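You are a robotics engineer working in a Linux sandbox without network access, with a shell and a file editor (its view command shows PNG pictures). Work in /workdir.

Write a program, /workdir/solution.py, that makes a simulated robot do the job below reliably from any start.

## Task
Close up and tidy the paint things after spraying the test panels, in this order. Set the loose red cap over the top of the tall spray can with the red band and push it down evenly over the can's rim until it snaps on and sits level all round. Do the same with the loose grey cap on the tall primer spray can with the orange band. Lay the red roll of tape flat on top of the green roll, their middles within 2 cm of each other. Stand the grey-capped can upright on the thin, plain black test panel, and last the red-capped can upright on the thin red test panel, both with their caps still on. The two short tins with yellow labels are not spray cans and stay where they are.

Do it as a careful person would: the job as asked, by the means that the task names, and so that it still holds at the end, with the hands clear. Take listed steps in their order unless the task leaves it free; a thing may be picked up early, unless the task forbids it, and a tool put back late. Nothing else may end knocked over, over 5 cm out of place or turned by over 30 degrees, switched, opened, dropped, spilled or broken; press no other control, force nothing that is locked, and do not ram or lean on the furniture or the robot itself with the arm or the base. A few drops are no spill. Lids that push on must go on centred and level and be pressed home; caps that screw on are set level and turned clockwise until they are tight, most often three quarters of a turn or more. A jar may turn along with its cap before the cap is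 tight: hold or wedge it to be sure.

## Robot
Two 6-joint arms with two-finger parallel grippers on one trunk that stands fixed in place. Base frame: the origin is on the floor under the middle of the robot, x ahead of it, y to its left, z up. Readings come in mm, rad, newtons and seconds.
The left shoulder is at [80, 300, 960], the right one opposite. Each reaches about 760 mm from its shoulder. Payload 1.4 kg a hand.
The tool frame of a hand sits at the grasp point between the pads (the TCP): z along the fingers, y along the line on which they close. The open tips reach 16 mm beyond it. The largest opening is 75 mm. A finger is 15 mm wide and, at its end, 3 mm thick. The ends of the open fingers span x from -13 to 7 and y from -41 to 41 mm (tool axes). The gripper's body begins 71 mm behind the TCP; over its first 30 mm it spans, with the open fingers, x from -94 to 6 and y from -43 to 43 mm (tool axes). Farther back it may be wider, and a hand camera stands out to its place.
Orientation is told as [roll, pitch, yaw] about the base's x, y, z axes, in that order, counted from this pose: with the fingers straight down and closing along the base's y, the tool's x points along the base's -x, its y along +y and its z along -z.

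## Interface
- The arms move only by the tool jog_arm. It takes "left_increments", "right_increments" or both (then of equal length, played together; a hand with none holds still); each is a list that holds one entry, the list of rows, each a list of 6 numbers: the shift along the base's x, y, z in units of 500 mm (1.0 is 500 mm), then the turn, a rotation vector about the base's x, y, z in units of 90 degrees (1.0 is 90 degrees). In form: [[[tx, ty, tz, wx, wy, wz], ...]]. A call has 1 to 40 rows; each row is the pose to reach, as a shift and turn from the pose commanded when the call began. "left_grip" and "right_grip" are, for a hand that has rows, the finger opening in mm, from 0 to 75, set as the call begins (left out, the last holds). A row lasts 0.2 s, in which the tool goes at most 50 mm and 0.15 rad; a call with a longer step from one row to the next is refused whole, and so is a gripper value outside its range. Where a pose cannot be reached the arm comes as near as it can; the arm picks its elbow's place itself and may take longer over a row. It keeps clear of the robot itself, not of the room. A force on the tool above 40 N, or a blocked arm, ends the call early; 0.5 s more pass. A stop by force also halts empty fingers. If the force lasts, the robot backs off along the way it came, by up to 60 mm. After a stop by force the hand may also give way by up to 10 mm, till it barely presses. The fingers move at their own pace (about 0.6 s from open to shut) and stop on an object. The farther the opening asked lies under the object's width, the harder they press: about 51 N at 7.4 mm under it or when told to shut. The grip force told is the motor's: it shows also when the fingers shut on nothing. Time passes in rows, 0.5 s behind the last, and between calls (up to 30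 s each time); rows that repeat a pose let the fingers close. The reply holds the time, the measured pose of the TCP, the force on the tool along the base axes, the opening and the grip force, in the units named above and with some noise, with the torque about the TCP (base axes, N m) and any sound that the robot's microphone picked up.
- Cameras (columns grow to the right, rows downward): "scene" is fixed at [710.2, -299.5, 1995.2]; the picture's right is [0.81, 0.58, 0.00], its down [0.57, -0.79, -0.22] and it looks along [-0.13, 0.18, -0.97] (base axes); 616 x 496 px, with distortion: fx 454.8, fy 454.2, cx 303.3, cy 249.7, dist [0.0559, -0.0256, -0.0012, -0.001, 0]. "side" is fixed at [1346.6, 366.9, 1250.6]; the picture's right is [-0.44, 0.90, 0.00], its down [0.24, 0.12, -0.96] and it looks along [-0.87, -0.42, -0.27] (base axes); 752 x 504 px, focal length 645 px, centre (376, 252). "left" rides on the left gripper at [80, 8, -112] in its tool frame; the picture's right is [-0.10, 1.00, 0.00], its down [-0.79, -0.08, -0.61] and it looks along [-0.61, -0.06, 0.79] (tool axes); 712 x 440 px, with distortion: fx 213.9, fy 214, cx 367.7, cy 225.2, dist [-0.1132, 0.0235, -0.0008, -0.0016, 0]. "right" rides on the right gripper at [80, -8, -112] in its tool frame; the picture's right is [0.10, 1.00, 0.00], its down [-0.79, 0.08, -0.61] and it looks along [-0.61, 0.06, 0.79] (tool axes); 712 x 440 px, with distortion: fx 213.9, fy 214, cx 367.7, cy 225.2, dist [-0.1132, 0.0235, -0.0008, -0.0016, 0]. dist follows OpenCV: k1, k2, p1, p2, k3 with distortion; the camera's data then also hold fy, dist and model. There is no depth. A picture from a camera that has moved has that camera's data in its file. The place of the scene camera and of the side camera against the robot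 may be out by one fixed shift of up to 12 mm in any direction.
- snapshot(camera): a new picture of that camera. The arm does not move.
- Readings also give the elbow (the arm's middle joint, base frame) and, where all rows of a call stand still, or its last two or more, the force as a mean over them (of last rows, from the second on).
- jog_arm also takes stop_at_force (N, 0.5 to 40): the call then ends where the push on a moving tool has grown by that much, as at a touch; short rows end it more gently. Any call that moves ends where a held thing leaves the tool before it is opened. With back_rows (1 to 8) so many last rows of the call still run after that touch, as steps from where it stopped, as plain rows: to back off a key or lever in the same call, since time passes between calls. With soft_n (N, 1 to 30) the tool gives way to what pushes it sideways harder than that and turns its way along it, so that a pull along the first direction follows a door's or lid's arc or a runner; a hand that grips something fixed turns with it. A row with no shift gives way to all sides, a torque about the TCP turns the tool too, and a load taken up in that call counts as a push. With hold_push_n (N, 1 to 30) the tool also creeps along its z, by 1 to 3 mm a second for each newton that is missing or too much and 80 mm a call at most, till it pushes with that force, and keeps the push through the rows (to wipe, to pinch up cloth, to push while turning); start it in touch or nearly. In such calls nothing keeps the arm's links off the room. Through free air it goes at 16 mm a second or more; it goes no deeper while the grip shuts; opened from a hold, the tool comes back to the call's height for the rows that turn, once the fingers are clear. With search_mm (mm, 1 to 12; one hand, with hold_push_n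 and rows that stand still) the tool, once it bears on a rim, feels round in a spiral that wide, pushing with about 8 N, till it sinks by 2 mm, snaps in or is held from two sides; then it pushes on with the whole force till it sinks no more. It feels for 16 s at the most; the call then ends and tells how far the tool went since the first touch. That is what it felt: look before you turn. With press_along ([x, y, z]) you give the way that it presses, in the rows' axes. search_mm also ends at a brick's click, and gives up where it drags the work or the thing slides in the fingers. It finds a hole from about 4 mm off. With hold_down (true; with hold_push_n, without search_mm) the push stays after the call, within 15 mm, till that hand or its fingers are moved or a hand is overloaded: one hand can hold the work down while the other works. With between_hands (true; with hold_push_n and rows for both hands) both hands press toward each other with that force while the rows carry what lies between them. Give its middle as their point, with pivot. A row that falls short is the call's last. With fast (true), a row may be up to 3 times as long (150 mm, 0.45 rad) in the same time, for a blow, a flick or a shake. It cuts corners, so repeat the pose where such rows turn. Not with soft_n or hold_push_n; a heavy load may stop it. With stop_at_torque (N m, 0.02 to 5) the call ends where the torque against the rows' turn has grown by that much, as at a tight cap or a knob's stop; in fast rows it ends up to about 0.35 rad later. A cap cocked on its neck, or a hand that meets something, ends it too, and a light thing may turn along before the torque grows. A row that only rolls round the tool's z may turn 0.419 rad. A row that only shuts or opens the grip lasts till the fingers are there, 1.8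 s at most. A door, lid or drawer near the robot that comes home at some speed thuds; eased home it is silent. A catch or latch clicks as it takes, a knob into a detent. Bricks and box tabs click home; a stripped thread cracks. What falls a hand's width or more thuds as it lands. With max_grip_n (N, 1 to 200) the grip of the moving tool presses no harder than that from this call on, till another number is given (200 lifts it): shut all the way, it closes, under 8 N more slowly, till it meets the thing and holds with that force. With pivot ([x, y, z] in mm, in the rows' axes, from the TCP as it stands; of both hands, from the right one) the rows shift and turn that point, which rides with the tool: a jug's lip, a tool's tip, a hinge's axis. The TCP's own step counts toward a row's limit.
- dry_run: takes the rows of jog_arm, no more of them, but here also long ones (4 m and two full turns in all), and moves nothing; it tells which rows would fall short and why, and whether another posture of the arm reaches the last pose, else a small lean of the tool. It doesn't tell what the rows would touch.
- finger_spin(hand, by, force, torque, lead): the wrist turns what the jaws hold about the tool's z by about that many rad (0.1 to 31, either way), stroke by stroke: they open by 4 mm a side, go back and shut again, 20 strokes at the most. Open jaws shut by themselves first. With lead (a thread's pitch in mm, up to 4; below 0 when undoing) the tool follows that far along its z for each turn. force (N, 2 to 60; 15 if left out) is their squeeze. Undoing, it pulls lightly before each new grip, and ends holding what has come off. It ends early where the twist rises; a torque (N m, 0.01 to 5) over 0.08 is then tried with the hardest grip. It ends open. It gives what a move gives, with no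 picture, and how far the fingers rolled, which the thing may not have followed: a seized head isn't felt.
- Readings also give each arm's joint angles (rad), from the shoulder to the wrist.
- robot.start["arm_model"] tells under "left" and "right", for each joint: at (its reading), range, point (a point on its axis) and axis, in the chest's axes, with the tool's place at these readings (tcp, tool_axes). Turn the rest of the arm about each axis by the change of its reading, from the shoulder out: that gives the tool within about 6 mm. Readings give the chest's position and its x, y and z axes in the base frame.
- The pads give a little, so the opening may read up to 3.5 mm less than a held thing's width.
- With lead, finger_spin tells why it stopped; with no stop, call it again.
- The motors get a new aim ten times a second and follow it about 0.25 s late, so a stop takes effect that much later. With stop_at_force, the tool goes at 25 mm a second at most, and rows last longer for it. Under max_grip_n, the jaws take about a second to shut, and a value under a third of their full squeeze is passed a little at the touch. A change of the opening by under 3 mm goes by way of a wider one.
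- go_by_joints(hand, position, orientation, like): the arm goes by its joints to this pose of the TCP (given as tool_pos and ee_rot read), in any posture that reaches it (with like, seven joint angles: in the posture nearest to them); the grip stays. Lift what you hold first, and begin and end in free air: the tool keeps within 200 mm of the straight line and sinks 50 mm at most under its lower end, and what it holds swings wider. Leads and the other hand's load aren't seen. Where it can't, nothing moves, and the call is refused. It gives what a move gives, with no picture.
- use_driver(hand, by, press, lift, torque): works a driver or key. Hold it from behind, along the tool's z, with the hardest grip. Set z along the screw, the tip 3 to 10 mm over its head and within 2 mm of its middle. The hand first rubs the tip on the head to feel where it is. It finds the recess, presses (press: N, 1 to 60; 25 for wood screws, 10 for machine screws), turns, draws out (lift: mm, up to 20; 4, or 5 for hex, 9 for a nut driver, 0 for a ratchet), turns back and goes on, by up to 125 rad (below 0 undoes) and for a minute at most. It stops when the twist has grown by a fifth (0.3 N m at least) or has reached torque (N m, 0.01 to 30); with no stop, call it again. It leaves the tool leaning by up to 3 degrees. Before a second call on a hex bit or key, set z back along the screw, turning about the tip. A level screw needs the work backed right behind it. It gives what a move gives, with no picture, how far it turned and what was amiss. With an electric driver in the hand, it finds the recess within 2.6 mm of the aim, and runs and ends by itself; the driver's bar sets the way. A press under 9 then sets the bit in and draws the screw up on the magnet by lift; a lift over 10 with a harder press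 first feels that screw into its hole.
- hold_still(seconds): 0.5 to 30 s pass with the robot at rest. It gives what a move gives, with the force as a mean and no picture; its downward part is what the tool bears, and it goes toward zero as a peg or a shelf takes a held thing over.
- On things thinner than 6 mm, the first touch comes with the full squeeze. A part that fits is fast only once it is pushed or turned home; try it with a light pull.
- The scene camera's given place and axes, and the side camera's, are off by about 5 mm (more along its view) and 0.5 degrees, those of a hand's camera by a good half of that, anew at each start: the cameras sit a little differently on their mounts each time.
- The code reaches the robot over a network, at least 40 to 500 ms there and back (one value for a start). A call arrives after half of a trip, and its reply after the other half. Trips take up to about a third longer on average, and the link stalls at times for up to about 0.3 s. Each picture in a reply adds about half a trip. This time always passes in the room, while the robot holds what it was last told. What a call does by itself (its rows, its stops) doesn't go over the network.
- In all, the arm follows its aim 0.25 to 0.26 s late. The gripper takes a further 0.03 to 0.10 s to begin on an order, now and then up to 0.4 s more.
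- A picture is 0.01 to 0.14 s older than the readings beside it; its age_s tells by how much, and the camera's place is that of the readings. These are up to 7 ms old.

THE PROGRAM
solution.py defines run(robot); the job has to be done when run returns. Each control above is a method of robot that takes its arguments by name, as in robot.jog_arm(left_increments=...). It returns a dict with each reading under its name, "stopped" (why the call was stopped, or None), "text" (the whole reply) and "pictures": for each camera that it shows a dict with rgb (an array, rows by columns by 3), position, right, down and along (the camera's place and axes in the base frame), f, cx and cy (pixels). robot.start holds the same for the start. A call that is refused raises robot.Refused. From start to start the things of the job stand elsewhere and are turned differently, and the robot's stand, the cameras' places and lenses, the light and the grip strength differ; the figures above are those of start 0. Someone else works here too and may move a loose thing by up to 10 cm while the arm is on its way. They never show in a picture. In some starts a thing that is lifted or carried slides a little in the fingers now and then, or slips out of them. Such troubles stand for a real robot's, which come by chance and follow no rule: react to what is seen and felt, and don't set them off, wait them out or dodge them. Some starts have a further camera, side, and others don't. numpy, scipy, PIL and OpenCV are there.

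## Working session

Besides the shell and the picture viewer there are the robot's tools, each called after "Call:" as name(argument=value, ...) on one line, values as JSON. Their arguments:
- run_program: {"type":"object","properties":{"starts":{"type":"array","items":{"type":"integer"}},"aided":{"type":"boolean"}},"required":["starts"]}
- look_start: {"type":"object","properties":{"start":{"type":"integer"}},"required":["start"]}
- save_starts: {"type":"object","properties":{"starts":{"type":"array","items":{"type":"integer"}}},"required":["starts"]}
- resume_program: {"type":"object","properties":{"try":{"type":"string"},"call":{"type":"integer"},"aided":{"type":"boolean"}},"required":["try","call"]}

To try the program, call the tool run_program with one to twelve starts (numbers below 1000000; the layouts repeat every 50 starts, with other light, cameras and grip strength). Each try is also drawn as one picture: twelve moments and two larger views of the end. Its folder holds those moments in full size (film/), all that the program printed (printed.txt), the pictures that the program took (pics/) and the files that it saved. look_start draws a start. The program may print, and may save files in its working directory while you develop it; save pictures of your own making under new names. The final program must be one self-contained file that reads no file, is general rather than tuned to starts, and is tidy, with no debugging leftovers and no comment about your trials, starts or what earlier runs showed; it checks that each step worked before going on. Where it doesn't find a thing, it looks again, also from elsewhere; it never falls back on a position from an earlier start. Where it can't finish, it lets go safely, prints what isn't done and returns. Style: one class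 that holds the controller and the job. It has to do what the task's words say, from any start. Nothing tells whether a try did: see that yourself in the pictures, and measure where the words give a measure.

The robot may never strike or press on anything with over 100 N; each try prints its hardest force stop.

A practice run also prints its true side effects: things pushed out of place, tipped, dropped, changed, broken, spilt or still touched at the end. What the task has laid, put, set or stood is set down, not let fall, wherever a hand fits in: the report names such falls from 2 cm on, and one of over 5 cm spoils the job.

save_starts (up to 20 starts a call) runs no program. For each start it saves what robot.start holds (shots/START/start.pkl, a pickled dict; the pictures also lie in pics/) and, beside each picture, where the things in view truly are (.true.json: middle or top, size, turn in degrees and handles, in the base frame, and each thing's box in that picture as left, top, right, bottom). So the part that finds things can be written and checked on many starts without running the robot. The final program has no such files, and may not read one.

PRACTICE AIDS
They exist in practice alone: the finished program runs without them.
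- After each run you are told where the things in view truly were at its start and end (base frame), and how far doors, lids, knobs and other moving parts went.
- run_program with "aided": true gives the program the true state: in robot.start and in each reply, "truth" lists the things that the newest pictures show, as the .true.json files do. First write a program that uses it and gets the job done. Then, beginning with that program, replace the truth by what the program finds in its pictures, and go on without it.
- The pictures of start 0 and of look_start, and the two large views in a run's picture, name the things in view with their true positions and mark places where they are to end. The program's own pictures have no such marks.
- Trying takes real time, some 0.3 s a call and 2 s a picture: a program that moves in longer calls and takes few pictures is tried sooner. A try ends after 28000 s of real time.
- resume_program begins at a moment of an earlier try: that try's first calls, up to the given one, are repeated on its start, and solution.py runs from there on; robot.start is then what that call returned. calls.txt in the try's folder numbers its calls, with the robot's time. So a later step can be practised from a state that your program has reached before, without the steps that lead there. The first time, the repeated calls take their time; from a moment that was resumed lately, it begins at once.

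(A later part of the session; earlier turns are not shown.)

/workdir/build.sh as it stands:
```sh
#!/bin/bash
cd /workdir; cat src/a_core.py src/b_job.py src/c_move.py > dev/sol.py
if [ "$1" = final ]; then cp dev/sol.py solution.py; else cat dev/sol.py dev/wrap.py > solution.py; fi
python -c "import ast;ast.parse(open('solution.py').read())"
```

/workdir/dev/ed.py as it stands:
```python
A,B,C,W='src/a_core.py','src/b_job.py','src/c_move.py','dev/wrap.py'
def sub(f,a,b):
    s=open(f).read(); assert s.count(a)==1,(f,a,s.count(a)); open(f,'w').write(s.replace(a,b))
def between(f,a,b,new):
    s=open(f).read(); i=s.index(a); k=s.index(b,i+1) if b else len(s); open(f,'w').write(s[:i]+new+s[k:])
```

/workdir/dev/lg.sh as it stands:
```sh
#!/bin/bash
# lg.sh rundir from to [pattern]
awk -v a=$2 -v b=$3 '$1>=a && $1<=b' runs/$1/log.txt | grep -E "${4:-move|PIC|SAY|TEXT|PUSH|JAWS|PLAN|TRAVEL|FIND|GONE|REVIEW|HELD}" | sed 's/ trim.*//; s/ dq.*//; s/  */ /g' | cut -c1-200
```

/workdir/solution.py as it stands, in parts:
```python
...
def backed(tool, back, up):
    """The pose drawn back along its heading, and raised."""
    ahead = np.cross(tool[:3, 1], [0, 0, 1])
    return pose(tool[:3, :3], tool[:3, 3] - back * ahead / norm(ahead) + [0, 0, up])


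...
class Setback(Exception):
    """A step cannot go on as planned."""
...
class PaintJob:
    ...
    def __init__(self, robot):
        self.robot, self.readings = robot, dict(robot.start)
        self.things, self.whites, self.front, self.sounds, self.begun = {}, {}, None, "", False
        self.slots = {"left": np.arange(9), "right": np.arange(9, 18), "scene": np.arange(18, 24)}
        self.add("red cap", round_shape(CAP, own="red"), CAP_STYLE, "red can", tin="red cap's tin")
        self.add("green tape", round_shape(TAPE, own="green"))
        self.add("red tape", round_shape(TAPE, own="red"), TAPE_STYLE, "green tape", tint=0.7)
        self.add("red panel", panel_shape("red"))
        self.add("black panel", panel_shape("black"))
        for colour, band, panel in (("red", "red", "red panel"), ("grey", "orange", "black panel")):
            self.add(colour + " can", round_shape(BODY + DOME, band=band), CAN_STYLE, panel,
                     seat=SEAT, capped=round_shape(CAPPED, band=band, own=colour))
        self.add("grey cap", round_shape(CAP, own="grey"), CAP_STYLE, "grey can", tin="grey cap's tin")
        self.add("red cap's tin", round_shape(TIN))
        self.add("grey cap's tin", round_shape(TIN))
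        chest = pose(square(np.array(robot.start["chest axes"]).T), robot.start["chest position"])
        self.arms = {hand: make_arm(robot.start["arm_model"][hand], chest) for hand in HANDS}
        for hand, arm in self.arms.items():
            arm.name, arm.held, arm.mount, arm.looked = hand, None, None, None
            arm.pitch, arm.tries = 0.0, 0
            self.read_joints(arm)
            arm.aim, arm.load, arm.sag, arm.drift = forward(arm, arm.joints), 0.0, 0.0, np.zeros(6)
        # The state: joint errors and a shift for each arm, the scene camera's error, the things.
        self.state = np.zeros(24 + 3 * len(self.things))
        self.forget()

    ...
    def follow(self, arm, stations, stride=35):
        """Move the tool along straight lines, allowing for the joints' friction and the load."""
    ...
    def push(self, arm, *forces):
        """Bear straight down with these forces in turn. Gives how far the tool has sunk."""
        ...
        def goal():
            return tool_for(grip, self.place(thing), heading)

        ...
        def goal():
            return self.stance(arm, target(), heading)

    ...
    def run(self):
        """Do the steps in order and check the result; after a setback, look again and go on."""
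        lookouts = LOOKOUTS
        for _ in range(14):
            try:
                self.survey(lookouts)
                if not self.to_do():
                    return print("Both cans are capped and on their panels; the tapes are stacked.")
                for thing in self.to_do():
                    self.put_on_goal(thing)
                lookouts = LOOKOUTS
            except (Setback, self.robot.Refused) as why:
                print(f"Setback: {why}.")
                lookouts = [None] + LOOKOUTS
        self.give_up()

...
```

Call:
run_program(starts=[229,279,112,113,114,115,116,117,119,120,121,122], aided=true)

```text
start 229: the program ran to its end; ended at 389 s after 188 calls; force stops 0; side effects: none; picture: runs/042_start229/film.png
truly, at the start (base frame, mm): spray can middle [693.0, -29.0, 939.0], turned 47.0 degrees; spray can middle [718.0, -167.0, 939.0], turned -4.0 degrees; insulating tape middle [582.0, -520.0, 859.0], turned -21.0 degrees; insulating tape middle [519.0, -292.0, 859.0], turned -162.0 degrees; paint test panel middle [680.0, -381.0, 852.0], turned -65.0 degrees; paint test panel middle [660.0, 400.0, 852.0], turned 90.0 degrees; small wax polish tin middle [670.0, -270.0, 886.0], turned -90.0 degrees; lid middle [670.0, -270.0, 948.0], turned -90.0 degrees; small wax polish tin middle [670.0, 150.0, 886.0], turned -90.0 degrees; lid middle [670.0, 150.0, 948.0], turned -90.0 degrees; calibration tile middle [770.0, 340.0, 854.0], turned -88.0 degrees; read button middle [785.0, 442.0, 919.0], slid to -0.0 (shut 0.0, open 3.0); gloss meter middle [785.0, 470.0, 883.0], turned -90.0 degrees
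truly, at the end (base frame, mm): spray can middle [663.0, 401.0, 944.0], turned 85.0 degrees; spray can middle [683.0, -381.0, 944.0], turned -17.0 degrees; insulating tape middle [515.0, -293.0, 878.0], turned 3.0 degrees; insulating tape middle [519.0, -292.0, 859.0], turned -162.0 degrees; paint test panel middle [680.0, -381.0, 852.0], turned -65.0 degrees; paint test panel middle [660.0, 400.0, 852.0], turned 90.0 degrees; lid middle [663.0, 401.0, 1028.0], turned -68.0 degrees; lid middle [683.0, -381.0, 1028.0], turned -94.0 degrees; small wax polish tin middle [670.0, -270.0, 886.0], turned -90.0 degrees; small wax polish tin middle [670.0, 150.0, 886.0], turned -90.0 degrees
truly, parts that move: read button slides from 0 (shut) to 3 (open) mm: -0 at the start, -0 to -0 on the way, -0 at the end; clear button slides from 0 (shut) to 3 (open) mm: -0 at the start, -0 to -0 on the way, -0 at the end; emergency stop slides from 0 (shut) to 6 (open) mm: 0 at the start, 0 to 0 on the way, 0 at the end; yellow backing plate turns from 0 (shut) to 360 (open) degrees: 0 at the start, 0 to 0 on the way, 0 at the end; speed dial turns from 0 (shut) to 100 (open) degrees: 50 at the start, 50 to 50 on the way, 50 at the end; polisher switch slides from 0 (shut) to 10 (open) mm: -0 at the start, -0 to -0 on the way, -0 at the end; lamp test button slides from 0 (shut) to 3 (open) mm: -0 at the start, -0 to -0 on the way, -0 at the end; zero button slides from 0 (shut) to 3 (open) mm: -0 at the start, -0 to -0 on the way, -0 at the end
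388 Both cans are capped and on their panels; the tapes are stacked.

start 279: the program ran to its end; ended at 429 s after 175 calls; force stops 0; side effects: none; picture: runs/042_start279/film.png
truly, at the start (base frame, mm): spray can middle [693.0, -29.0, 939.0], turned 47.0 degrees; spray can middle [718.0, -167.0, 939.0], turned -4.0 degrees; insulating tape middle [582.0, -520.0, 859.0], turned -21.0 degrees; insulating tape middle [519.0, -292.0, 859.0], turned -162.0 degrees; paint test panel middle [680.0, -381.0, 852.0], turned -65.0 degrees; paint test panel middle [660.0, 400.0, 852.0], turned 90.0 degrees; small wax polish tin middle [670.0, -270.0, 886.0], turned -90.0 degrees; lid middle [670.0, -270.0, 948.0], turned -90.0 degrees; small wax polish tin middle [670.0, 150.0, 886.0], turned -90.0 degrees; lid middle [670.0, 150.0, 948.0], turned -90.0 degrees; calibration tile middle [770.0, 340.0, 854.0], turned -88.0 degrees; read button middle [785.0, 442.0, 919.0], slid to -0.0 (shut 0.0, open 3.0); gloss meter middle [785.0, 470.0, 883.0], turned -90.0 degrees
truly, at the end (base frame, mm): spray can middle [661.0, 402.0, 944.0], turned 84.0 degrees; spray can middle [679.0, -381.0, 944.0], turned -22.0 degrees; insulating tape middle [516.0, -291.0, 878.0], turned 3.0 degrees; insulating tape middle [519.0, -292.0, 859.0], turned -162.0 degrees; paint test panel middle [680.0, -381.0, 852.0], turned -65.0 degrees; paint test panel middle [660.0, 400.0, 852.0], turned 90.0 degrees; lid middle [661.0, 402.0, 1028.0], turned -68.0 degrees; lid middle [679.0, -381.0, 1028.0], turned -76.0 degrees; small wax polish tin middle [670.0, -270.0, 886.0], turned -90.0 degrees; small wax polish tin middle [670.0, 150.0, 886.0], turned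 -90.0 degrees
truly, parts that move: read button slides from 0 (shut) to 3 (open) mm: -0 at the start, -0 to -0 on the way, -0 at the end; clear button slides from 0 (shut) to 3 (open) mm: -0 at the start, -0 to -0 on the way, -0 at the end; yellow backing plate turns from 0 (shut) to 360 (open) degrees: 0 at the start, 0 to 0 on the way, 0 at the end; speed dial turns from 0 (shut) to 100 (open) degrees: 50 at the start, 50 to 50 on the way, 50 at the end; polisher switch slides from 0 (shut) to 10 (open) mm: -0 at the start, -0 to -0 on the way, -0 at the end; lamp test button slides from 0 (shut) to 3 (open) mm: -0 at the start, -0 to -0 on the way, -0 at the end; emergency stop slides from 0 (shut) to 6 (open) mm: 0 at the start, 0 to 0 on the way, 0 at the end; zero button slides from 0 (shut) to 3 (open) mm: -0 at the start, -0 to -0 on the way, -0 at the end
427 Both cans are capped and on their panels; the tapes are stacked.

start 112: the program ran to its end; ended at 408 s after 178 calls; force stops 0; side effects: none; picture: runs/042_start112/film.png
truly, at the start (base frame, mm): spray can middle [570.0, 44.0, 939.0], turned 61.0 degrees; spray can middle [641.0, -61.0, 939.0], turned 82.0 degrees; insulating tape middle [507.0, -400.0, 859.0], turned 175.0 degrees; insulating tape middle [471.0, -273.0, 859.0], turned -62.0 degrees; paint test panel middle [630.0, -458.0, 852.0], turned -118.0 degrees; paint test panel middle [590.0, 325.0, 852.0], turned 155.0 degrees; small wax polish tin middle [620.0, -220.0, 886.0], turned -90.0 degrees; small wax polish tin middle [620.0, 200.0, 886.0], turned -90.0 degrees; lid middle [620.0, -220.0, 948.0], turned -90.0 degrees; lid middle [620.0, 200.0, 948.0], turned -90.0 degrees; calibration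 tile middle [720.0, 390.0, 854.0], turned -88.0 degrees; read button middle [735.0, 492.0, 919.0], slid to -0.0 (shut 0.0, open 3.0); gloss meter middle [735.0, 520.0, 883.0], turned -90.0 degrees; orange polishing pad middle [826.0, -346.0, 969.0], turned -90.0 degrees; yellow backing plate middle [826.0, -346.0, 985.0], turned to 0.0 degrees (shut 0.0, open 360.0)
truly, at the end (base frame, mm): spray can middle [590.0, 324.0, 944.0], turned 87.0 degrees; spray can middle [633.0, -460.0, 944.0], turned 47.0 degrees; insulating tape middle [469.0, -272.0, 878.0], turned -168.0 degrees; insulating tape middle [471.0, -273.0, 859.0], turned -62.0 degrees; paint test panel middle [630.0, -458.0, 852.0], turned -118.0 degrees; paint test panel middle [590.0, 325.0, 852.0], turned 155.0 degrees; lid middle [590.0, 324.0, 1028.0], turned -80.0 degrees; small wax polish tin middle [620.0, 200.0, 886.0], turned -90.0 degrees; small wax polish tin middle [620.0, -220.0, 886.0], turned -90.0 degrees; lid middle [633.0, -460.0, 1028.0], turned -110.0 degrees
truly, parts that move: read button slides from 0 (shut) to 3 (open) mm: -0 at the start, -0 to -0 on the way, -0 at the end; yellow backing plate turns from 0 (shut) to 360 (open) degrees: 0 at the start, 0 to 0 on the way, 0 at the end; clear button slides from 0 (shut) to 3 (open) mm: -0 at the start, -0 to -0 on the way, -0 at the end; emergency stop slides from 0 (shut) to 6 (open) mm: 0 at the start, 0 to 0 on the way, 0 at the end; lamp test button slides from 0 (shut) to 3 (open) mm: -0 at the start, -0 to -0 on the way, -0 at the end
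257 Setback: the grey can has slid down in the fingers.
406 Both cans are capped and on their panels; the tapes are stacked.

start 113: the program ran to its end; ended at 364 s after 167 calls; force stops 0; side effects: none; picture: runs/042_start113/film.png
truly, at the start (base frame, mm): spray can middle [504.0, -29.0, 939.0], turned -17.0 degrees; spray can middle [555.0, -171.0, 939.0], turned -42.0 degrees; insulating tape middle [486.0, -478.0, 859.0], turned 46.0 degrees; insulating tape middle [446.0, -330.0, 859.0], turned 42.0 degrees; paint test panel middle [667.0, -429.0, 852.0], turned 35.0 degrees; paint test panel middle [548.0, 367.0, 852.0], turned 34.0 degrees; small wax polish tin middle [620.0, -270.0, 886.0], turned -90.0 degrees; lid middle [620.0, -270.0, 948.0], turned -90.0 degrees; small wax polish tin middle [620.0, 150.0, 886.0], turned -90.0 degrees; lid middle [620.0, 150.0, 948.0], turned -90.0 degrees; calibration tile middle [720.0, 340.0, 854.0], turned -88.0 degrees; read button middle [735.0, 442.0, 919.0], slid to -0.0 (shut 0.0, open 3.0); gloss meter middle [735.0, 470.0, 883.0], turned -90.0 degrees; orange polishing pad middle [826.0, -396.0, 969.0], turned -90.0 degrees; yellow backing plate middle [826.0, -396.0, 985.0], turned to 0.0 degrees (shut 0.0, open 360.0)
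truly, at the end (base frame, mm): spray can middle [552.0, 368.0, 944.0], turned 30.0 degrees; spray can middle [667.0, -429.0, 944.0], turned -69.0 degrees; insulating tape middle [443.0, -329.0, 878.0], turned 64.0 degrees; insulating tape middle [446.0, -330.0, 859.0], turned 42.0 degrees; paint test panel middle [667.0, -429.0, 852.0], turned 35.0 degrees; paint test panel middle [548.0, 367.0, 852.0], turned 34.0 degrees; lid middle [552.0, 368.0, 1028.0], turned -64.0 degrees; small wax polish tin middle [620.0, -270.0, 886.0], turned -90.0 degrees; small wax polish tin middle [620.0, 150.0, 886.0], turned -90.0 degrees; lid middle [667.0, -429.0, 1028.0], turned -130.0 degrees; calibration tile middle [720.0, 340.0, 854.0], turned -88.0 degrees
truly, parts that move: read button slides from 0 (shut) to 3 (open) mm: -0 at the start, -0 to -0 on the way, -0 at the end; yellow backing plate turns from 0 (shut) to 360 (open) degrees: 0 at the start, 0 to 0 on the way, 0 at the end; clear button slides from 0 (shut) to 3 (open) mm: -0 at the start, -0 to -0 on the way, -0 at the end; lamp test button slides from 0 (shut) to 3 (open) mm: -0 at the start, -0 to -0 on the way, -0 at the end
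363 Both cans are capped and on their panels; the tapes are stacked.

start 114: the program ran to its end; ended at 352 s after 167 calls; force stops 0; side effects: none; picture: runs/042_start114/film.png
truly, at the start (base frame, mm): spray can middle [594.0, 54.0, 939.0], turned -154.0 degrees; spray can middle [517.0, -84.0, 939.0], turned 67.0 degrees; insulating tape middle [471.0, -398.0, 859.0], turned -174.0 degrees; insulating tape middle [490.0, -235.0, 859.0], turned 22.0 degrees; paint test panel middle [632.0, -282.0, 852.0], turned -96.0 degrees; paint test panel middle [585.0, 409.0, 852.0], turned 102.0 degrees; small wax polish tin middle [620.0, 250.0, 886.0], turned -90.0 degrees; lid middle [620.0, 250.0, 948.0], turned -90.0 degrees; small wax polish tin middle [620.0, -170.0, 886.0], turned -90.0 degrees; lid middle [620.0, -170.0, 948.0], turned -90.0 degrees; calibration tile middle [720.0, 440.0, 854.0], turned -88.0 degrees; read button middle [735.0, 542.0, 919.0], slid to -0.0 (shut 0.0, open 3.0); gloss meter middle [735.0, 570.0, 883.0], turned -90.0 degrees; orange polishing pad middle [826.0, -296.0, 969.0], turned -90.0 degrees; yellow backing plate middle [826.0, -296.0, 985.0], turned to 0.0 degrees (shut 0.0, open 360.0)
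truly, at the end (base frame, mm): spray can middle [586.0, 410.0, 944.0], turned -118.0 degrees; spray can middle [631.0, -282.0, 944.0], turned 60.0 degrees; insulating tape middle [487.0, -235.0, 878.0], turned -152.0 degrees; insulating tape middle [490.0, -235.0, 859.0], turned 22.0 degrees; paint test panel middle [632.0, -282.0, 852.0], turned -96.0 degrees; paint test panel middle [585.0, 409.0, 852.0], turned 102.0 degrees; lid middle [586.0, 410.0, 1028.0], turned -73.0 degrees; lid middle [631.0, -282.0, 1028.0], turned -101.0 degrees; small wax polish tin middle [620.0, 250.0, 886.0], turned -90.0 degrees; small wax polish tin middle [620.0, -170.0, 886.0], turned -90.0 degrees
truly, parts that move: read button slides from 0 (shut) to 3 (open) mm: -0 at the start, -0 to -0 on the way, -0 at the end; yellow backing plate turns from 0 (shut) to 360 (open) degrees: 0 at the start, 0 to 0 on the way, 0 at the end; clear button slides from 0 (shut) to 3 (open) mm: -0 at the start, -0 to -0 on the way, -0 at the end; emergency stop slides from 0 (shut) to 6 (open) mm: 0 at the start, 0 to 0 on the way, 0 at the end; speed dial turns from 0 (shut) to 100 (open) degrees: 50 at the start, 50 to 50 on the way, 50 at the end; polisher switch slides from 0 (shut) to 10 (open) mm: -0 at the start, -0 to -0 on the way, -0 at the end
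351 Both cans are capped and on their panels; the tapes are stacked.

start 115: the program ran to its end; ended at 388 s after 165 calls; force stops 0; side effects: none; picture: runs/042_start115/film.png
truly, at the start (base frame, mm): spray can middle [627.0, 51.0, 939.0], turned -45.0 degrees; spray can middle [545.0, -86.0, 939.0], turned 88.0 degrees; insulating tape middle [451.0, -390.0, 859.0], turned 137.0 degrees; insulating tape middle [435.0, -257.0, 859.0], turned -85.0 degrees; paint test panel middle [613.0, -410.0, 852.0], turned -116.0 degrees; paint test panel middle [554.0, 322.0, 852.0], turned -50.0 degrees; small wax polish tin middle [620.0, 200.0, 886.0], turned -90.0 degrees; lid middle [620.0, 200.0, 948.0], turned -90.0 degrees; small wax polish tin middle [620.0, -220.0, 886.0], turned -90.0 degrees; lid middle [620.0, -220.0, 948.0], turned -90.0 degrees; calibration tile middle [720.0, 390.0, 854.0], turned -88.0 degrees; read button middle [735.0, 492.0, 919.0], slid to -0.0 (shut 0.0, open 3.0); gloss meter middle [735.0, 520.0, 883.0], turned -90.0 degrees
truly, at the end (base frame, mm): spray can middle [555.0, 323.0, 944.0], turned -19.0 degrees; spray can middle [614.0, -411.0, 944.0], turned 53.0 degrees; insulating tape middle [433.0, -257.0, 878.0], turned 157.0 degrees; insulating tape middle [435.0, -257.0, 859.0], turned -85.0 degrees; paint test panel middle [613.0, -410.0, 852.0], turned -116.0 degrees; paint test panel middle [554.0, 322.0, 852.0], turned -50.0 degrees; lid middle [555.0, 323.0, 1028.0], turned -78.0 degrees; lid middle [614.0, -411.0, 1028.0], turned -110.0 degrees; small wax polish tin middle [620.0, 200.0, 886.0], turned -90.0 degrees; small wax polish tin middle [620.0, -220.0, 886.0], turned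 -90.0 degrees
truly, parts that move: read button slides from 0 (shut) to 3 (open) mm: -0 at the start, -0 to -0 on the way, -0 at the end; clear button slides from 0 (shut) to 3 (open) mm: -0 at the start, -0 to -0 on the way, -0 at the end; emergency stop slides from 0 (shut) to 6 (open) mm: 0 at the start, 0 to 0 on the way, 0 at the end; yellow backing plate turns from 0 (shut) to 360 (open) degrees: 0 at the start, 0 to 0 on the way, 0 at the end; speed dial turns from 0 (shut) to 100 (open) degrees: 50 at the start, 50 to 50 on the way, 50 at the end; polisher switch slides from 0 (shut) to 10 (open) mm: -0 at the start, -0 to -0 on the way, -0 at the end
386 Both cans are capped and on their panels; the tapes are stacked.

start 116: the program ran to its end; ended at 415 s after 197 calls; force stops 0; side effects: none; picture: runs/042_start116/film.png
truly, at the start (base frame, mm): spray can middle [658.0, 56.0, 939.0], turned -79.0 degrees; spray can middle [646.0, -83.0, 939.0], turned 136.0 degrees; insulating tape middle [533.0, -364.0, 859.0], turned 64.0 degrees; insulating tape middle [561.0, -196.0, 859.0], turned -139.0 degrees; paint test panel middle [665.0, -419.0, 852.0], turned -78.0 degrees; paint test panel middle [654.0, 300.0, 852.0], turned -170.0 degrees; small wax polish tin middle [670.0, -220.0, 886.0], turned -90.0 degrees; small wax polish tin middle [670.0, 200.0, 886.0], turned -90.0 degrees; lid middle [670.0, -220.0, 948.0], turned -90.0 degrees; lid middle [670.0, 200.0, 948.0], turned -90.0 degrees; calibration tile middle [770.0, 390.0, 854.0], turned -88.0 degrees; read button middle [785.0, 492.0, 919.0], slid to -0.0 (shut 0.0, open 3.0); gloss meter middle [785.0, 520.0, 883.0], turned -90.0 degrees
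truly, at the end (base frame, mm): spray can middle [656.0, 299.0, 944.0], turned -62.0 degrees; spray can middle [666.0, -421.0, 944.0], turned 106.0 degrees; insulating tape middle [559.0, -196.0, 878.0], turned 83.0 degrees; insulating tape middle [561.0, -196.0, 859.0], turned -139.0 degrees; paint test panel middle [665.0, -419.0, 852.0], turned -78.0 degrees; paint test panel middle [654.0, 300.0, 852.0], turned -170.0 degrees; lid middle [656.0, 299.0, 1028.0], turned -86.0 degrees; lid middle [666.0, -421.0, 1028.0], turned -111.0 degrees; small wax polish tin middle [670.0, -220.0, 886.0], turned -90.0 degrees; small wax polish tin middle [670.0, 200.0, 886.0], turned -90.0 degrees
truly, parts that move: read button slides from 0 (shut) to 3 (open) mm: -0 at the start, -0 to -0 on the way, -0 at the end; clear button slides from 0 (shut) to 3 (open) mm: -0 at the start, -0 to -0 on the way, -0 at the end; yellow backing plate turns from 0 (shut) to 360 (open) degrees: 0 at the start, 0 to 0 on the way, 0 at the end; speed dial turns from 0 (shut) to 100 (open) degrees: 50 at the start, 50 to 50 on the way, 50 at the end; polisher switch slides from 0 (shut) to 10 (open) mm: -0 at the start, -0 to -0 on the way, -0 at the end; emergency stop slides from 0 (shut) to 6 (open) mm: 0 at the start, 0 to 0 on the way, 0 at the end
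341 Setback: the red can has slid down in the fingers.
414 Both cans are capped and on their panels; the tapes are stacked.

start 117: the program ran to its end; ended at 410 s after 176 calls; force stops 0; side effects: none; picture: runs/042_start117/film.png
truly, at the start (base frame, mm): spray can middle [625.0, 20.0, 939.0], turned -161.0 degrees; spray can middle [603.0, -114.0, 939.0], turned 173.0 degrees; insulating tape middle [548.0, -505.0, 859.0], turned 92.0 degrees; insulating tape middle [586.0, -227.0, 859.0], turned 90.0 degrees; paint test panel middle [687.0, -346.0, 852.0], turned -94.0 degrees; paint test panel middle [659.0, 441.0, 852.0], turned 115.0 degrees; small wax polish tin middle [670.0, -220.0, 886.0], turned -90.0 degrees; small wax polish tin middle [670.0, 200.0, 886.0], turned -90.0 degrees; lid middle [670.0, -220.0, 948.0], turned -90.0 degrees; lid middle [670.0, 200.0, 948.0], turned -90.0 degrees; calibration tile middle [770.0, 390.0, 854.0], turned -88.0 degrees; read button middle [785.0, 492.0, 919.0], slid to -0.0 (shut 0.0, open 3.0); gloss meter middle [785.0, 520.0, 883.0], turned -90.0 degrees
truly, at the end (base frame, mm): spray can middle [662.0, 441.0, 944.0], turned -122.0 degrees; spray can middle [689.0, -346.0, 944.0], turned 151.0 degrees; insulating tape middle [583.0, -226.0, 878.0], turned 122.0 degrees; insulating tape middle [586.0, -227.0, 859.0], turned 90.0 degrees; paint test panel middle [687.0, -346.0, 852.0], turned -94.0 degrees; paint test panel middle [659.0, 441.0, 852.0], turned 115.0 degrees; lid middle [689.0, -346.0, 1028.0], turned -109.0 degrees; lid middle [662.0, 441.0, 1028.0], turned -68.0 degrees; small wax polish tin middle [670.0, 200.0, 886.0], turned -90.0 degrees;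 small wax polish tin middle [670.0, -220.0, 886.0], turned -90.0 degrees
truly, parts that move: read button slides from 0 (shut) to 3 (open) mm: -0 at the start, -0 to -0 on the way, -0 at the end; clear button slides from 0 (shut) to 3 (open) mm: -0 at the start, -0 to -0 on the way, -0 at the end; yellow backing plate turns from 0 (shut) to 360 (open) degrees: 0 at the start, 0 to 0 on the way, 0 at the end; emergency stop slides from 0 (shut) to 6 (open) mm: 0 at the start, 0 to 0 on the way, 0 at the end; lamp test button slides from 0 (shut) to 3 (open) mm: -0 at the start, -0 to -0 on the way, -0 at the end
408 Both cans are capped and on their panels; the tapes are stacked.

start 119: the program ran to its end; ended at 368 s after 172 calls; force stops 0; side effects: none; picture: runs/042_start119/film.png
truly, at the start (base frame, mm): spray can middle [664.0, 80.0, 939.0], turned -133.0 degrees; spray can middle [669.0, -83.0, 939.0], turned -87.0 degrees; insulating tape middle [494.0, -501.0, 859.0], turned 14.0 degrees; insulating tape middle [444.0, -205.0, 859.0], turned 29.0 degrees; paint test panel middle [648.0, -353.0, 852.0], turned 114.0 degrees; paint test panel middle [530.0, 386.0, 852.0], turned 50.0 degrees; small wax polish tin middle [620.0, -220.0, 886.0], turned -90.0 degrees; small wax polish tin middle [620.0, 200.0, 886.0], turned -90.0 degrees; lid middle [620.0, -220.0, 948.0], turned -90.0 degrees; lid middle [620.0, 200.0, 948.0], turned -90.0 degrees; calibration tile middle [720.0, 390.0, 854.0], turned -88.0 degrees; read button middle [735.0, 492.0, 919.0], slid to -0.0 (shut 0.0, open 3.0); gloss meter middle [735.0, 520.0, 883.0], turned -90.0 degrees; orange polishing pad middle [826.0, -346.0, 969.0], turned -90.0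 degrees; yellow backing plate middle [826.0, -346.0, 985.0], turned to 0.0 degrees (shut 0.0, open 360.0)
truly, at the end (base frame, mm): spray can middle [533.0, 387.0, 944.0], turned -106.0 degrees; spray can middle [650.0, -355.0, 944.0], turned -104.0 degrees; insulating tape middle [441.0, -205.0, 878.0], turned 54.0 degrees; insulating tape middle [444.0, -205.0, 859.0], turned 29.0 degrees; paint test panel middle [648.0, -353.0, 852.0], turned 114.0 degrees; paint test panel middle [530.0, 386.0, 852.0], turned 50.0 degrees; lid middle [533.0, 387.0, 1028.0], turned -72.0 degrees; lid middle [650.0, -355.0, 1028.0], turned -97.0 degrees; small wax polish tin middle [620.0, 200.0, 886.0], turned -90.0 degrees; small wax polish tin middle [620.0, -220.0, 886.0], turned -90.0 degrees
truly, parts that move: read button slides from 0 (shut) to 3 (open) mm: -0 at the start, -0 to -0 on the way, -0 at the end; yellow backing plate turns from 0 (shut) to 360 (open) degrees: 0 at the start, 0 to 0 on the way, 0 at the end; speed dial turns from 0 (shut) to 100 (open) degrees: 50 at the start, 50 to 50 on the way, 50 at the end
367 Both cans are capped and on their panels; the tapes are stacked.

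start 120: the program ran to its end; ended at 370 s after 170 calls; force stops 0; side effects: none; picture: runs/042_start120/film.png
truly, at the start (base frame, mm): spray can middle [664.0, 87.0, 939.0], turned 82.0 degrees; spray can middle [543.0, -75.0, 939.0], turned -77.0 degrees; insulating tape middle [510.0, -443.0, 859.0], turned -34.0 degrees; insulating tape middle [450.0, -104.0, 859.0], turned 24.0 degrees; paint test panel middle [648.0, -441.0, 852.0], turned -45.0 degrees; paint test panel middle [567.0, 368.0, 852.0], turned 169.0 degrees; small wax polish tin middle [620.0, 250.0, 886.0], turned -90.0 degrees; lid middle [620.0, 250.0, 948.0], turned -90.0 degrees; small wax polish tin middle [620.0, -170.0, 886.0], turned -90.0 degrees; lid middle [620.0, -170.0, 948.0], turned -90.0 degrees; calibration tile middle [720.0, 440.0, 854.0], turned -88.0 degrees; read button middle [735.0, 542.0, 919.0], slid to -0.0 (shut 0.0, open 3.0); gloss meter middle [735.0, 570.0, 883.0], turned -90.0 degrees; orange polishing pad middle [826.0, -296.0, 969.0], turned -90.0 degrees; yellow backing plate middle [826.0, -296.0, 985.0], turned to 0.0 degrees (shut 0.0, open 360.0)
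truly, at the end (base frame, mm): spray can middle [568.0, 369.0, 944.0], turned 109.0 degrees; spray can middle [646.0, -442.0, 944.0], turned -147.0 degrees; insulating tape middle [448.0, -104.0, 878.0], turned 10.0 degrees; insulating tape middle [450.0, -104.0, 859.0], turned 24.0 degrees; paint test panel middle [648.0, -441.0, 852.0], turned -45.0 degrees; paint test panel middle [567.0, 368.0, 852.0], turned 169.0 degrees; lid middle [568.0, 369.0, 1028.0], turned -77.0 degrees; small wax polish tin middle [620.0, 250.0, 886.0], turned -90.0 degrees; small wax polish tin middle [620.0, -170.0, 886.0], turned -90.0 degrees; lid middle [646.0, -442.0, 1028.0], turned -157.0 degrees
truly, parts that move: read button slides from 0 (shut) to 3 (open) mm: -0 at the start, -0 to -0 on the way, -0 at the end; yellow backing plate turns from 0 (shut) to 360 (open) degrees: 0 at the start, 0 to 0 on the way, 0 at the end; clear button slides from 0 (shut) to 3 (open) mm: -0 at the start, -0 to -0 on the way, -0 at the end; emergency stop slides from 0 (shut) to 6 (open) mm: 0 at the start, 0 to 0 on the way, 0 at the end; speed dial turns from 0 (shut) to 100 (open) degrees: 50 at the start, 50 to 50 on the way, 50 at the end
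368 Both cans are capped and on their panels; the tapes are stacked.

start 121: the program ran to its end; ended at 400 s after 172 calls; force stops 0; side effects: none; picture: runs/042_start121/film.png
truly, at the start (base frame, mm): spray can middle [583.0, 155.0, 939.0], turned -39.0 degrees; spray can middle [593.0, 10.0, 939.0], turned 29.0 degrees; insulating tape middle [456.0, -377.0, 859.0], turned -114.0 degrees; insulating tape middle [483.0, -151.0, 859.0], turned 43.0 degrees; paint test panel middle [638.0, -334.0, 852.0], turned 121.0 degrees; paint test panel middle [524.0, 438.0, 852.0], turned -113.0 degrees; small wax polish tin middle [620.0, 250.0, 886.0], turned -90.0 degrees; lid middle [620.0, 250.0, 948.0], turned -90.0 degrees; small wax polish tin middle [620.0, -170.0, 886.0], turned -90.0 degrees; lid middle [620.0, -170.0, 948.0], turned -90.0 degrees; calibration tile middle [720.0, 440.0, 854.0], turned -88.0 degrees; read button middle [735.0, 542.0, 919.0], slid to -0.0 (shut 0.0, open 3.0); gloss meter middle [735.0, 570.0, 883.0], turned -90.0 degrees; orange polishing pad middle [826.0, -296.0, 969.0], turned -90.0 degrees; yellow backing plate middle [826.0, -296.0, 985.0], turned to 0.0 degrees (shut 0.0, open 360.0)
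truly, at the end (base frame, mm): spray can middle [523.0, 438.0, 944.0], turned -7.0 degrees; spray can middle [640.0, -333.0, 944.0], turned -4.0 degrees; insulating tape middle [481.0, -151.0, 878.0], turned -83.0 degrees; insulating tape middle [483.0, -151.0, 859.0], turned 43.0 degrees; paint test panel middle [638.0, -334.0, 852.0], turned 121.0 degrees; paint test panel middle [524.0, 438.0, 852.0], turned -113.0 degrees; lid middle [523.0, 438.0, 1028.0], turned -38.0 degrees; lid middle [640.0, -333.0, 1028.0], turned -106.0 degrees; small wax polish tin middle [620.0, 250.0, 886.0], turned -90.0 degrees; small wax polish tin middle [620.0, -170.0, 886.0], turned -90.0 degrees
truly, parts that move: read button slides from 0 (shut) to 3 (open) mm: -0 at the start, -0 to -0 on the way, -0 at the end; yellow backing plate turns from 0 (shut) to 360 (open) degrees: 0 at the start, 0 to 0 on the way, 0 at the end; clear button slides from 0 (shut) to 3 (open) mm: -0 at the start, -0 to -0 on the way, -0 at the end; emergency stop slides from 0 (shut) to 6 (open) mm: 0 at the start, 0 to 0 on the way, 0 at the end; speed dial turns from 0 (shut) to 100 (open) degrees: 50 at the start, 50 to 50 on the way, 50 at the end; polisher switch slides from 0 (shut) to 10 (open) mm: -0 at the start, -0 to -0 on the way, -0 at the end; lamp test button slides from 0 (shut) to 3 (open) mm: -0 at the start, -0 to -0 on the way, -0 at the end
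398 Both cans are capped and on their panels; the tapes are stacked.

start 122: the program ran to its end; ended at 366 s after 170 calls; force stops 0; side effects: none; picture: runs/042_start122/film.png
truly, at the start (base frame, mm): spray can middle [643.0, 50.0, 939.0], turned 146.0 degrees; spray can middle [561.0, -99.0, 939.0], turned -152.0 degrees; insulating tape middle [509.0, -379.0, 859.0], turned 55.0 degrees; insulating tape middle [497.0, -261.0, 859.0], turned -92.0 degrees; paint test panel middle [712.0, -347.0, 852.0], turned 129.0 degrees; paint test panel middle [601.0, 312.0, 852.0], turned 136.0 degrees; small wax polish tin middle [670.0, -220.0, 886.0], turned -90.0 degrees; small wax polish tin middle [670.0, 200.0, 886.0], turned -90.0 degrees; lid middle [670.0, -220.0, 948.0], turned -90.0 degrees; lid middle [670.0, 200.0, 948.0], turned -90.0 degrees; calibration tile middle [770.0, 390.0, 854.0], turned -88.0 degrees; read button middle [785.0, 492.0, 919.0], slid to -0.0 (shut 0.0, open 3.0); gloss meter middle [785.0, 520.0, 883.0], turned -90.0 degrees
truly, at the end (base frame, mm): spray can middle [606.0, 312.0, 944.0], turned 171.0 degrees; spray can middle [714.0, -347.0, 944.0], turned -177.0 degrees; insulating tape middle [493.0, -262.0, 878.0], turned 71.0 degrees; insulating tape middle [497.0, -261.0, 859.0], turned -92.0 degrees; paint test panel middle [712.0, -347.0, 852.0], turned 129.0 degrees; paint test panel middle [601.0, 312.0, 852.0], turned 136.0 degrees; lid middle [606.0, 312.0, 1028.0], turned -78.0 degrees; lid middle [714.0, -347.0, 1028.0], turned -101.0 degrees; small wax polish tin middle [670.0, 200.0, 886.0], turned -90.0 degrees; small wax polish tin middle [670.0, -220.0, 886.0], turned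 -90.0 degrees
truly, parts that move: read button slides from 0 (shut) to 3 (open) mm: -0 at the start, -0 to -0 on the way, -0 at the end; clear button slides from 0 (shut) to 3 (open) mm: -0 at the start, -0 to -0 on the way, -0 at the end; yellow backing plate turns from 0 (shut) to 360 (open) degrees: 0 at the start, 0 to 0 on the way, 0 at the end; speed dial turns from 0 (shut) to 100 (open) degrees: 50 at the start, 50 to 50 on the way, 50 at the end; emergency stop slides from 0 (shut) to 6 (open) mm: 0 at the start, 0 to 0 on the way, 0 at the end
365 Both cans are capped and on their panels; the tapes are stacked.
```

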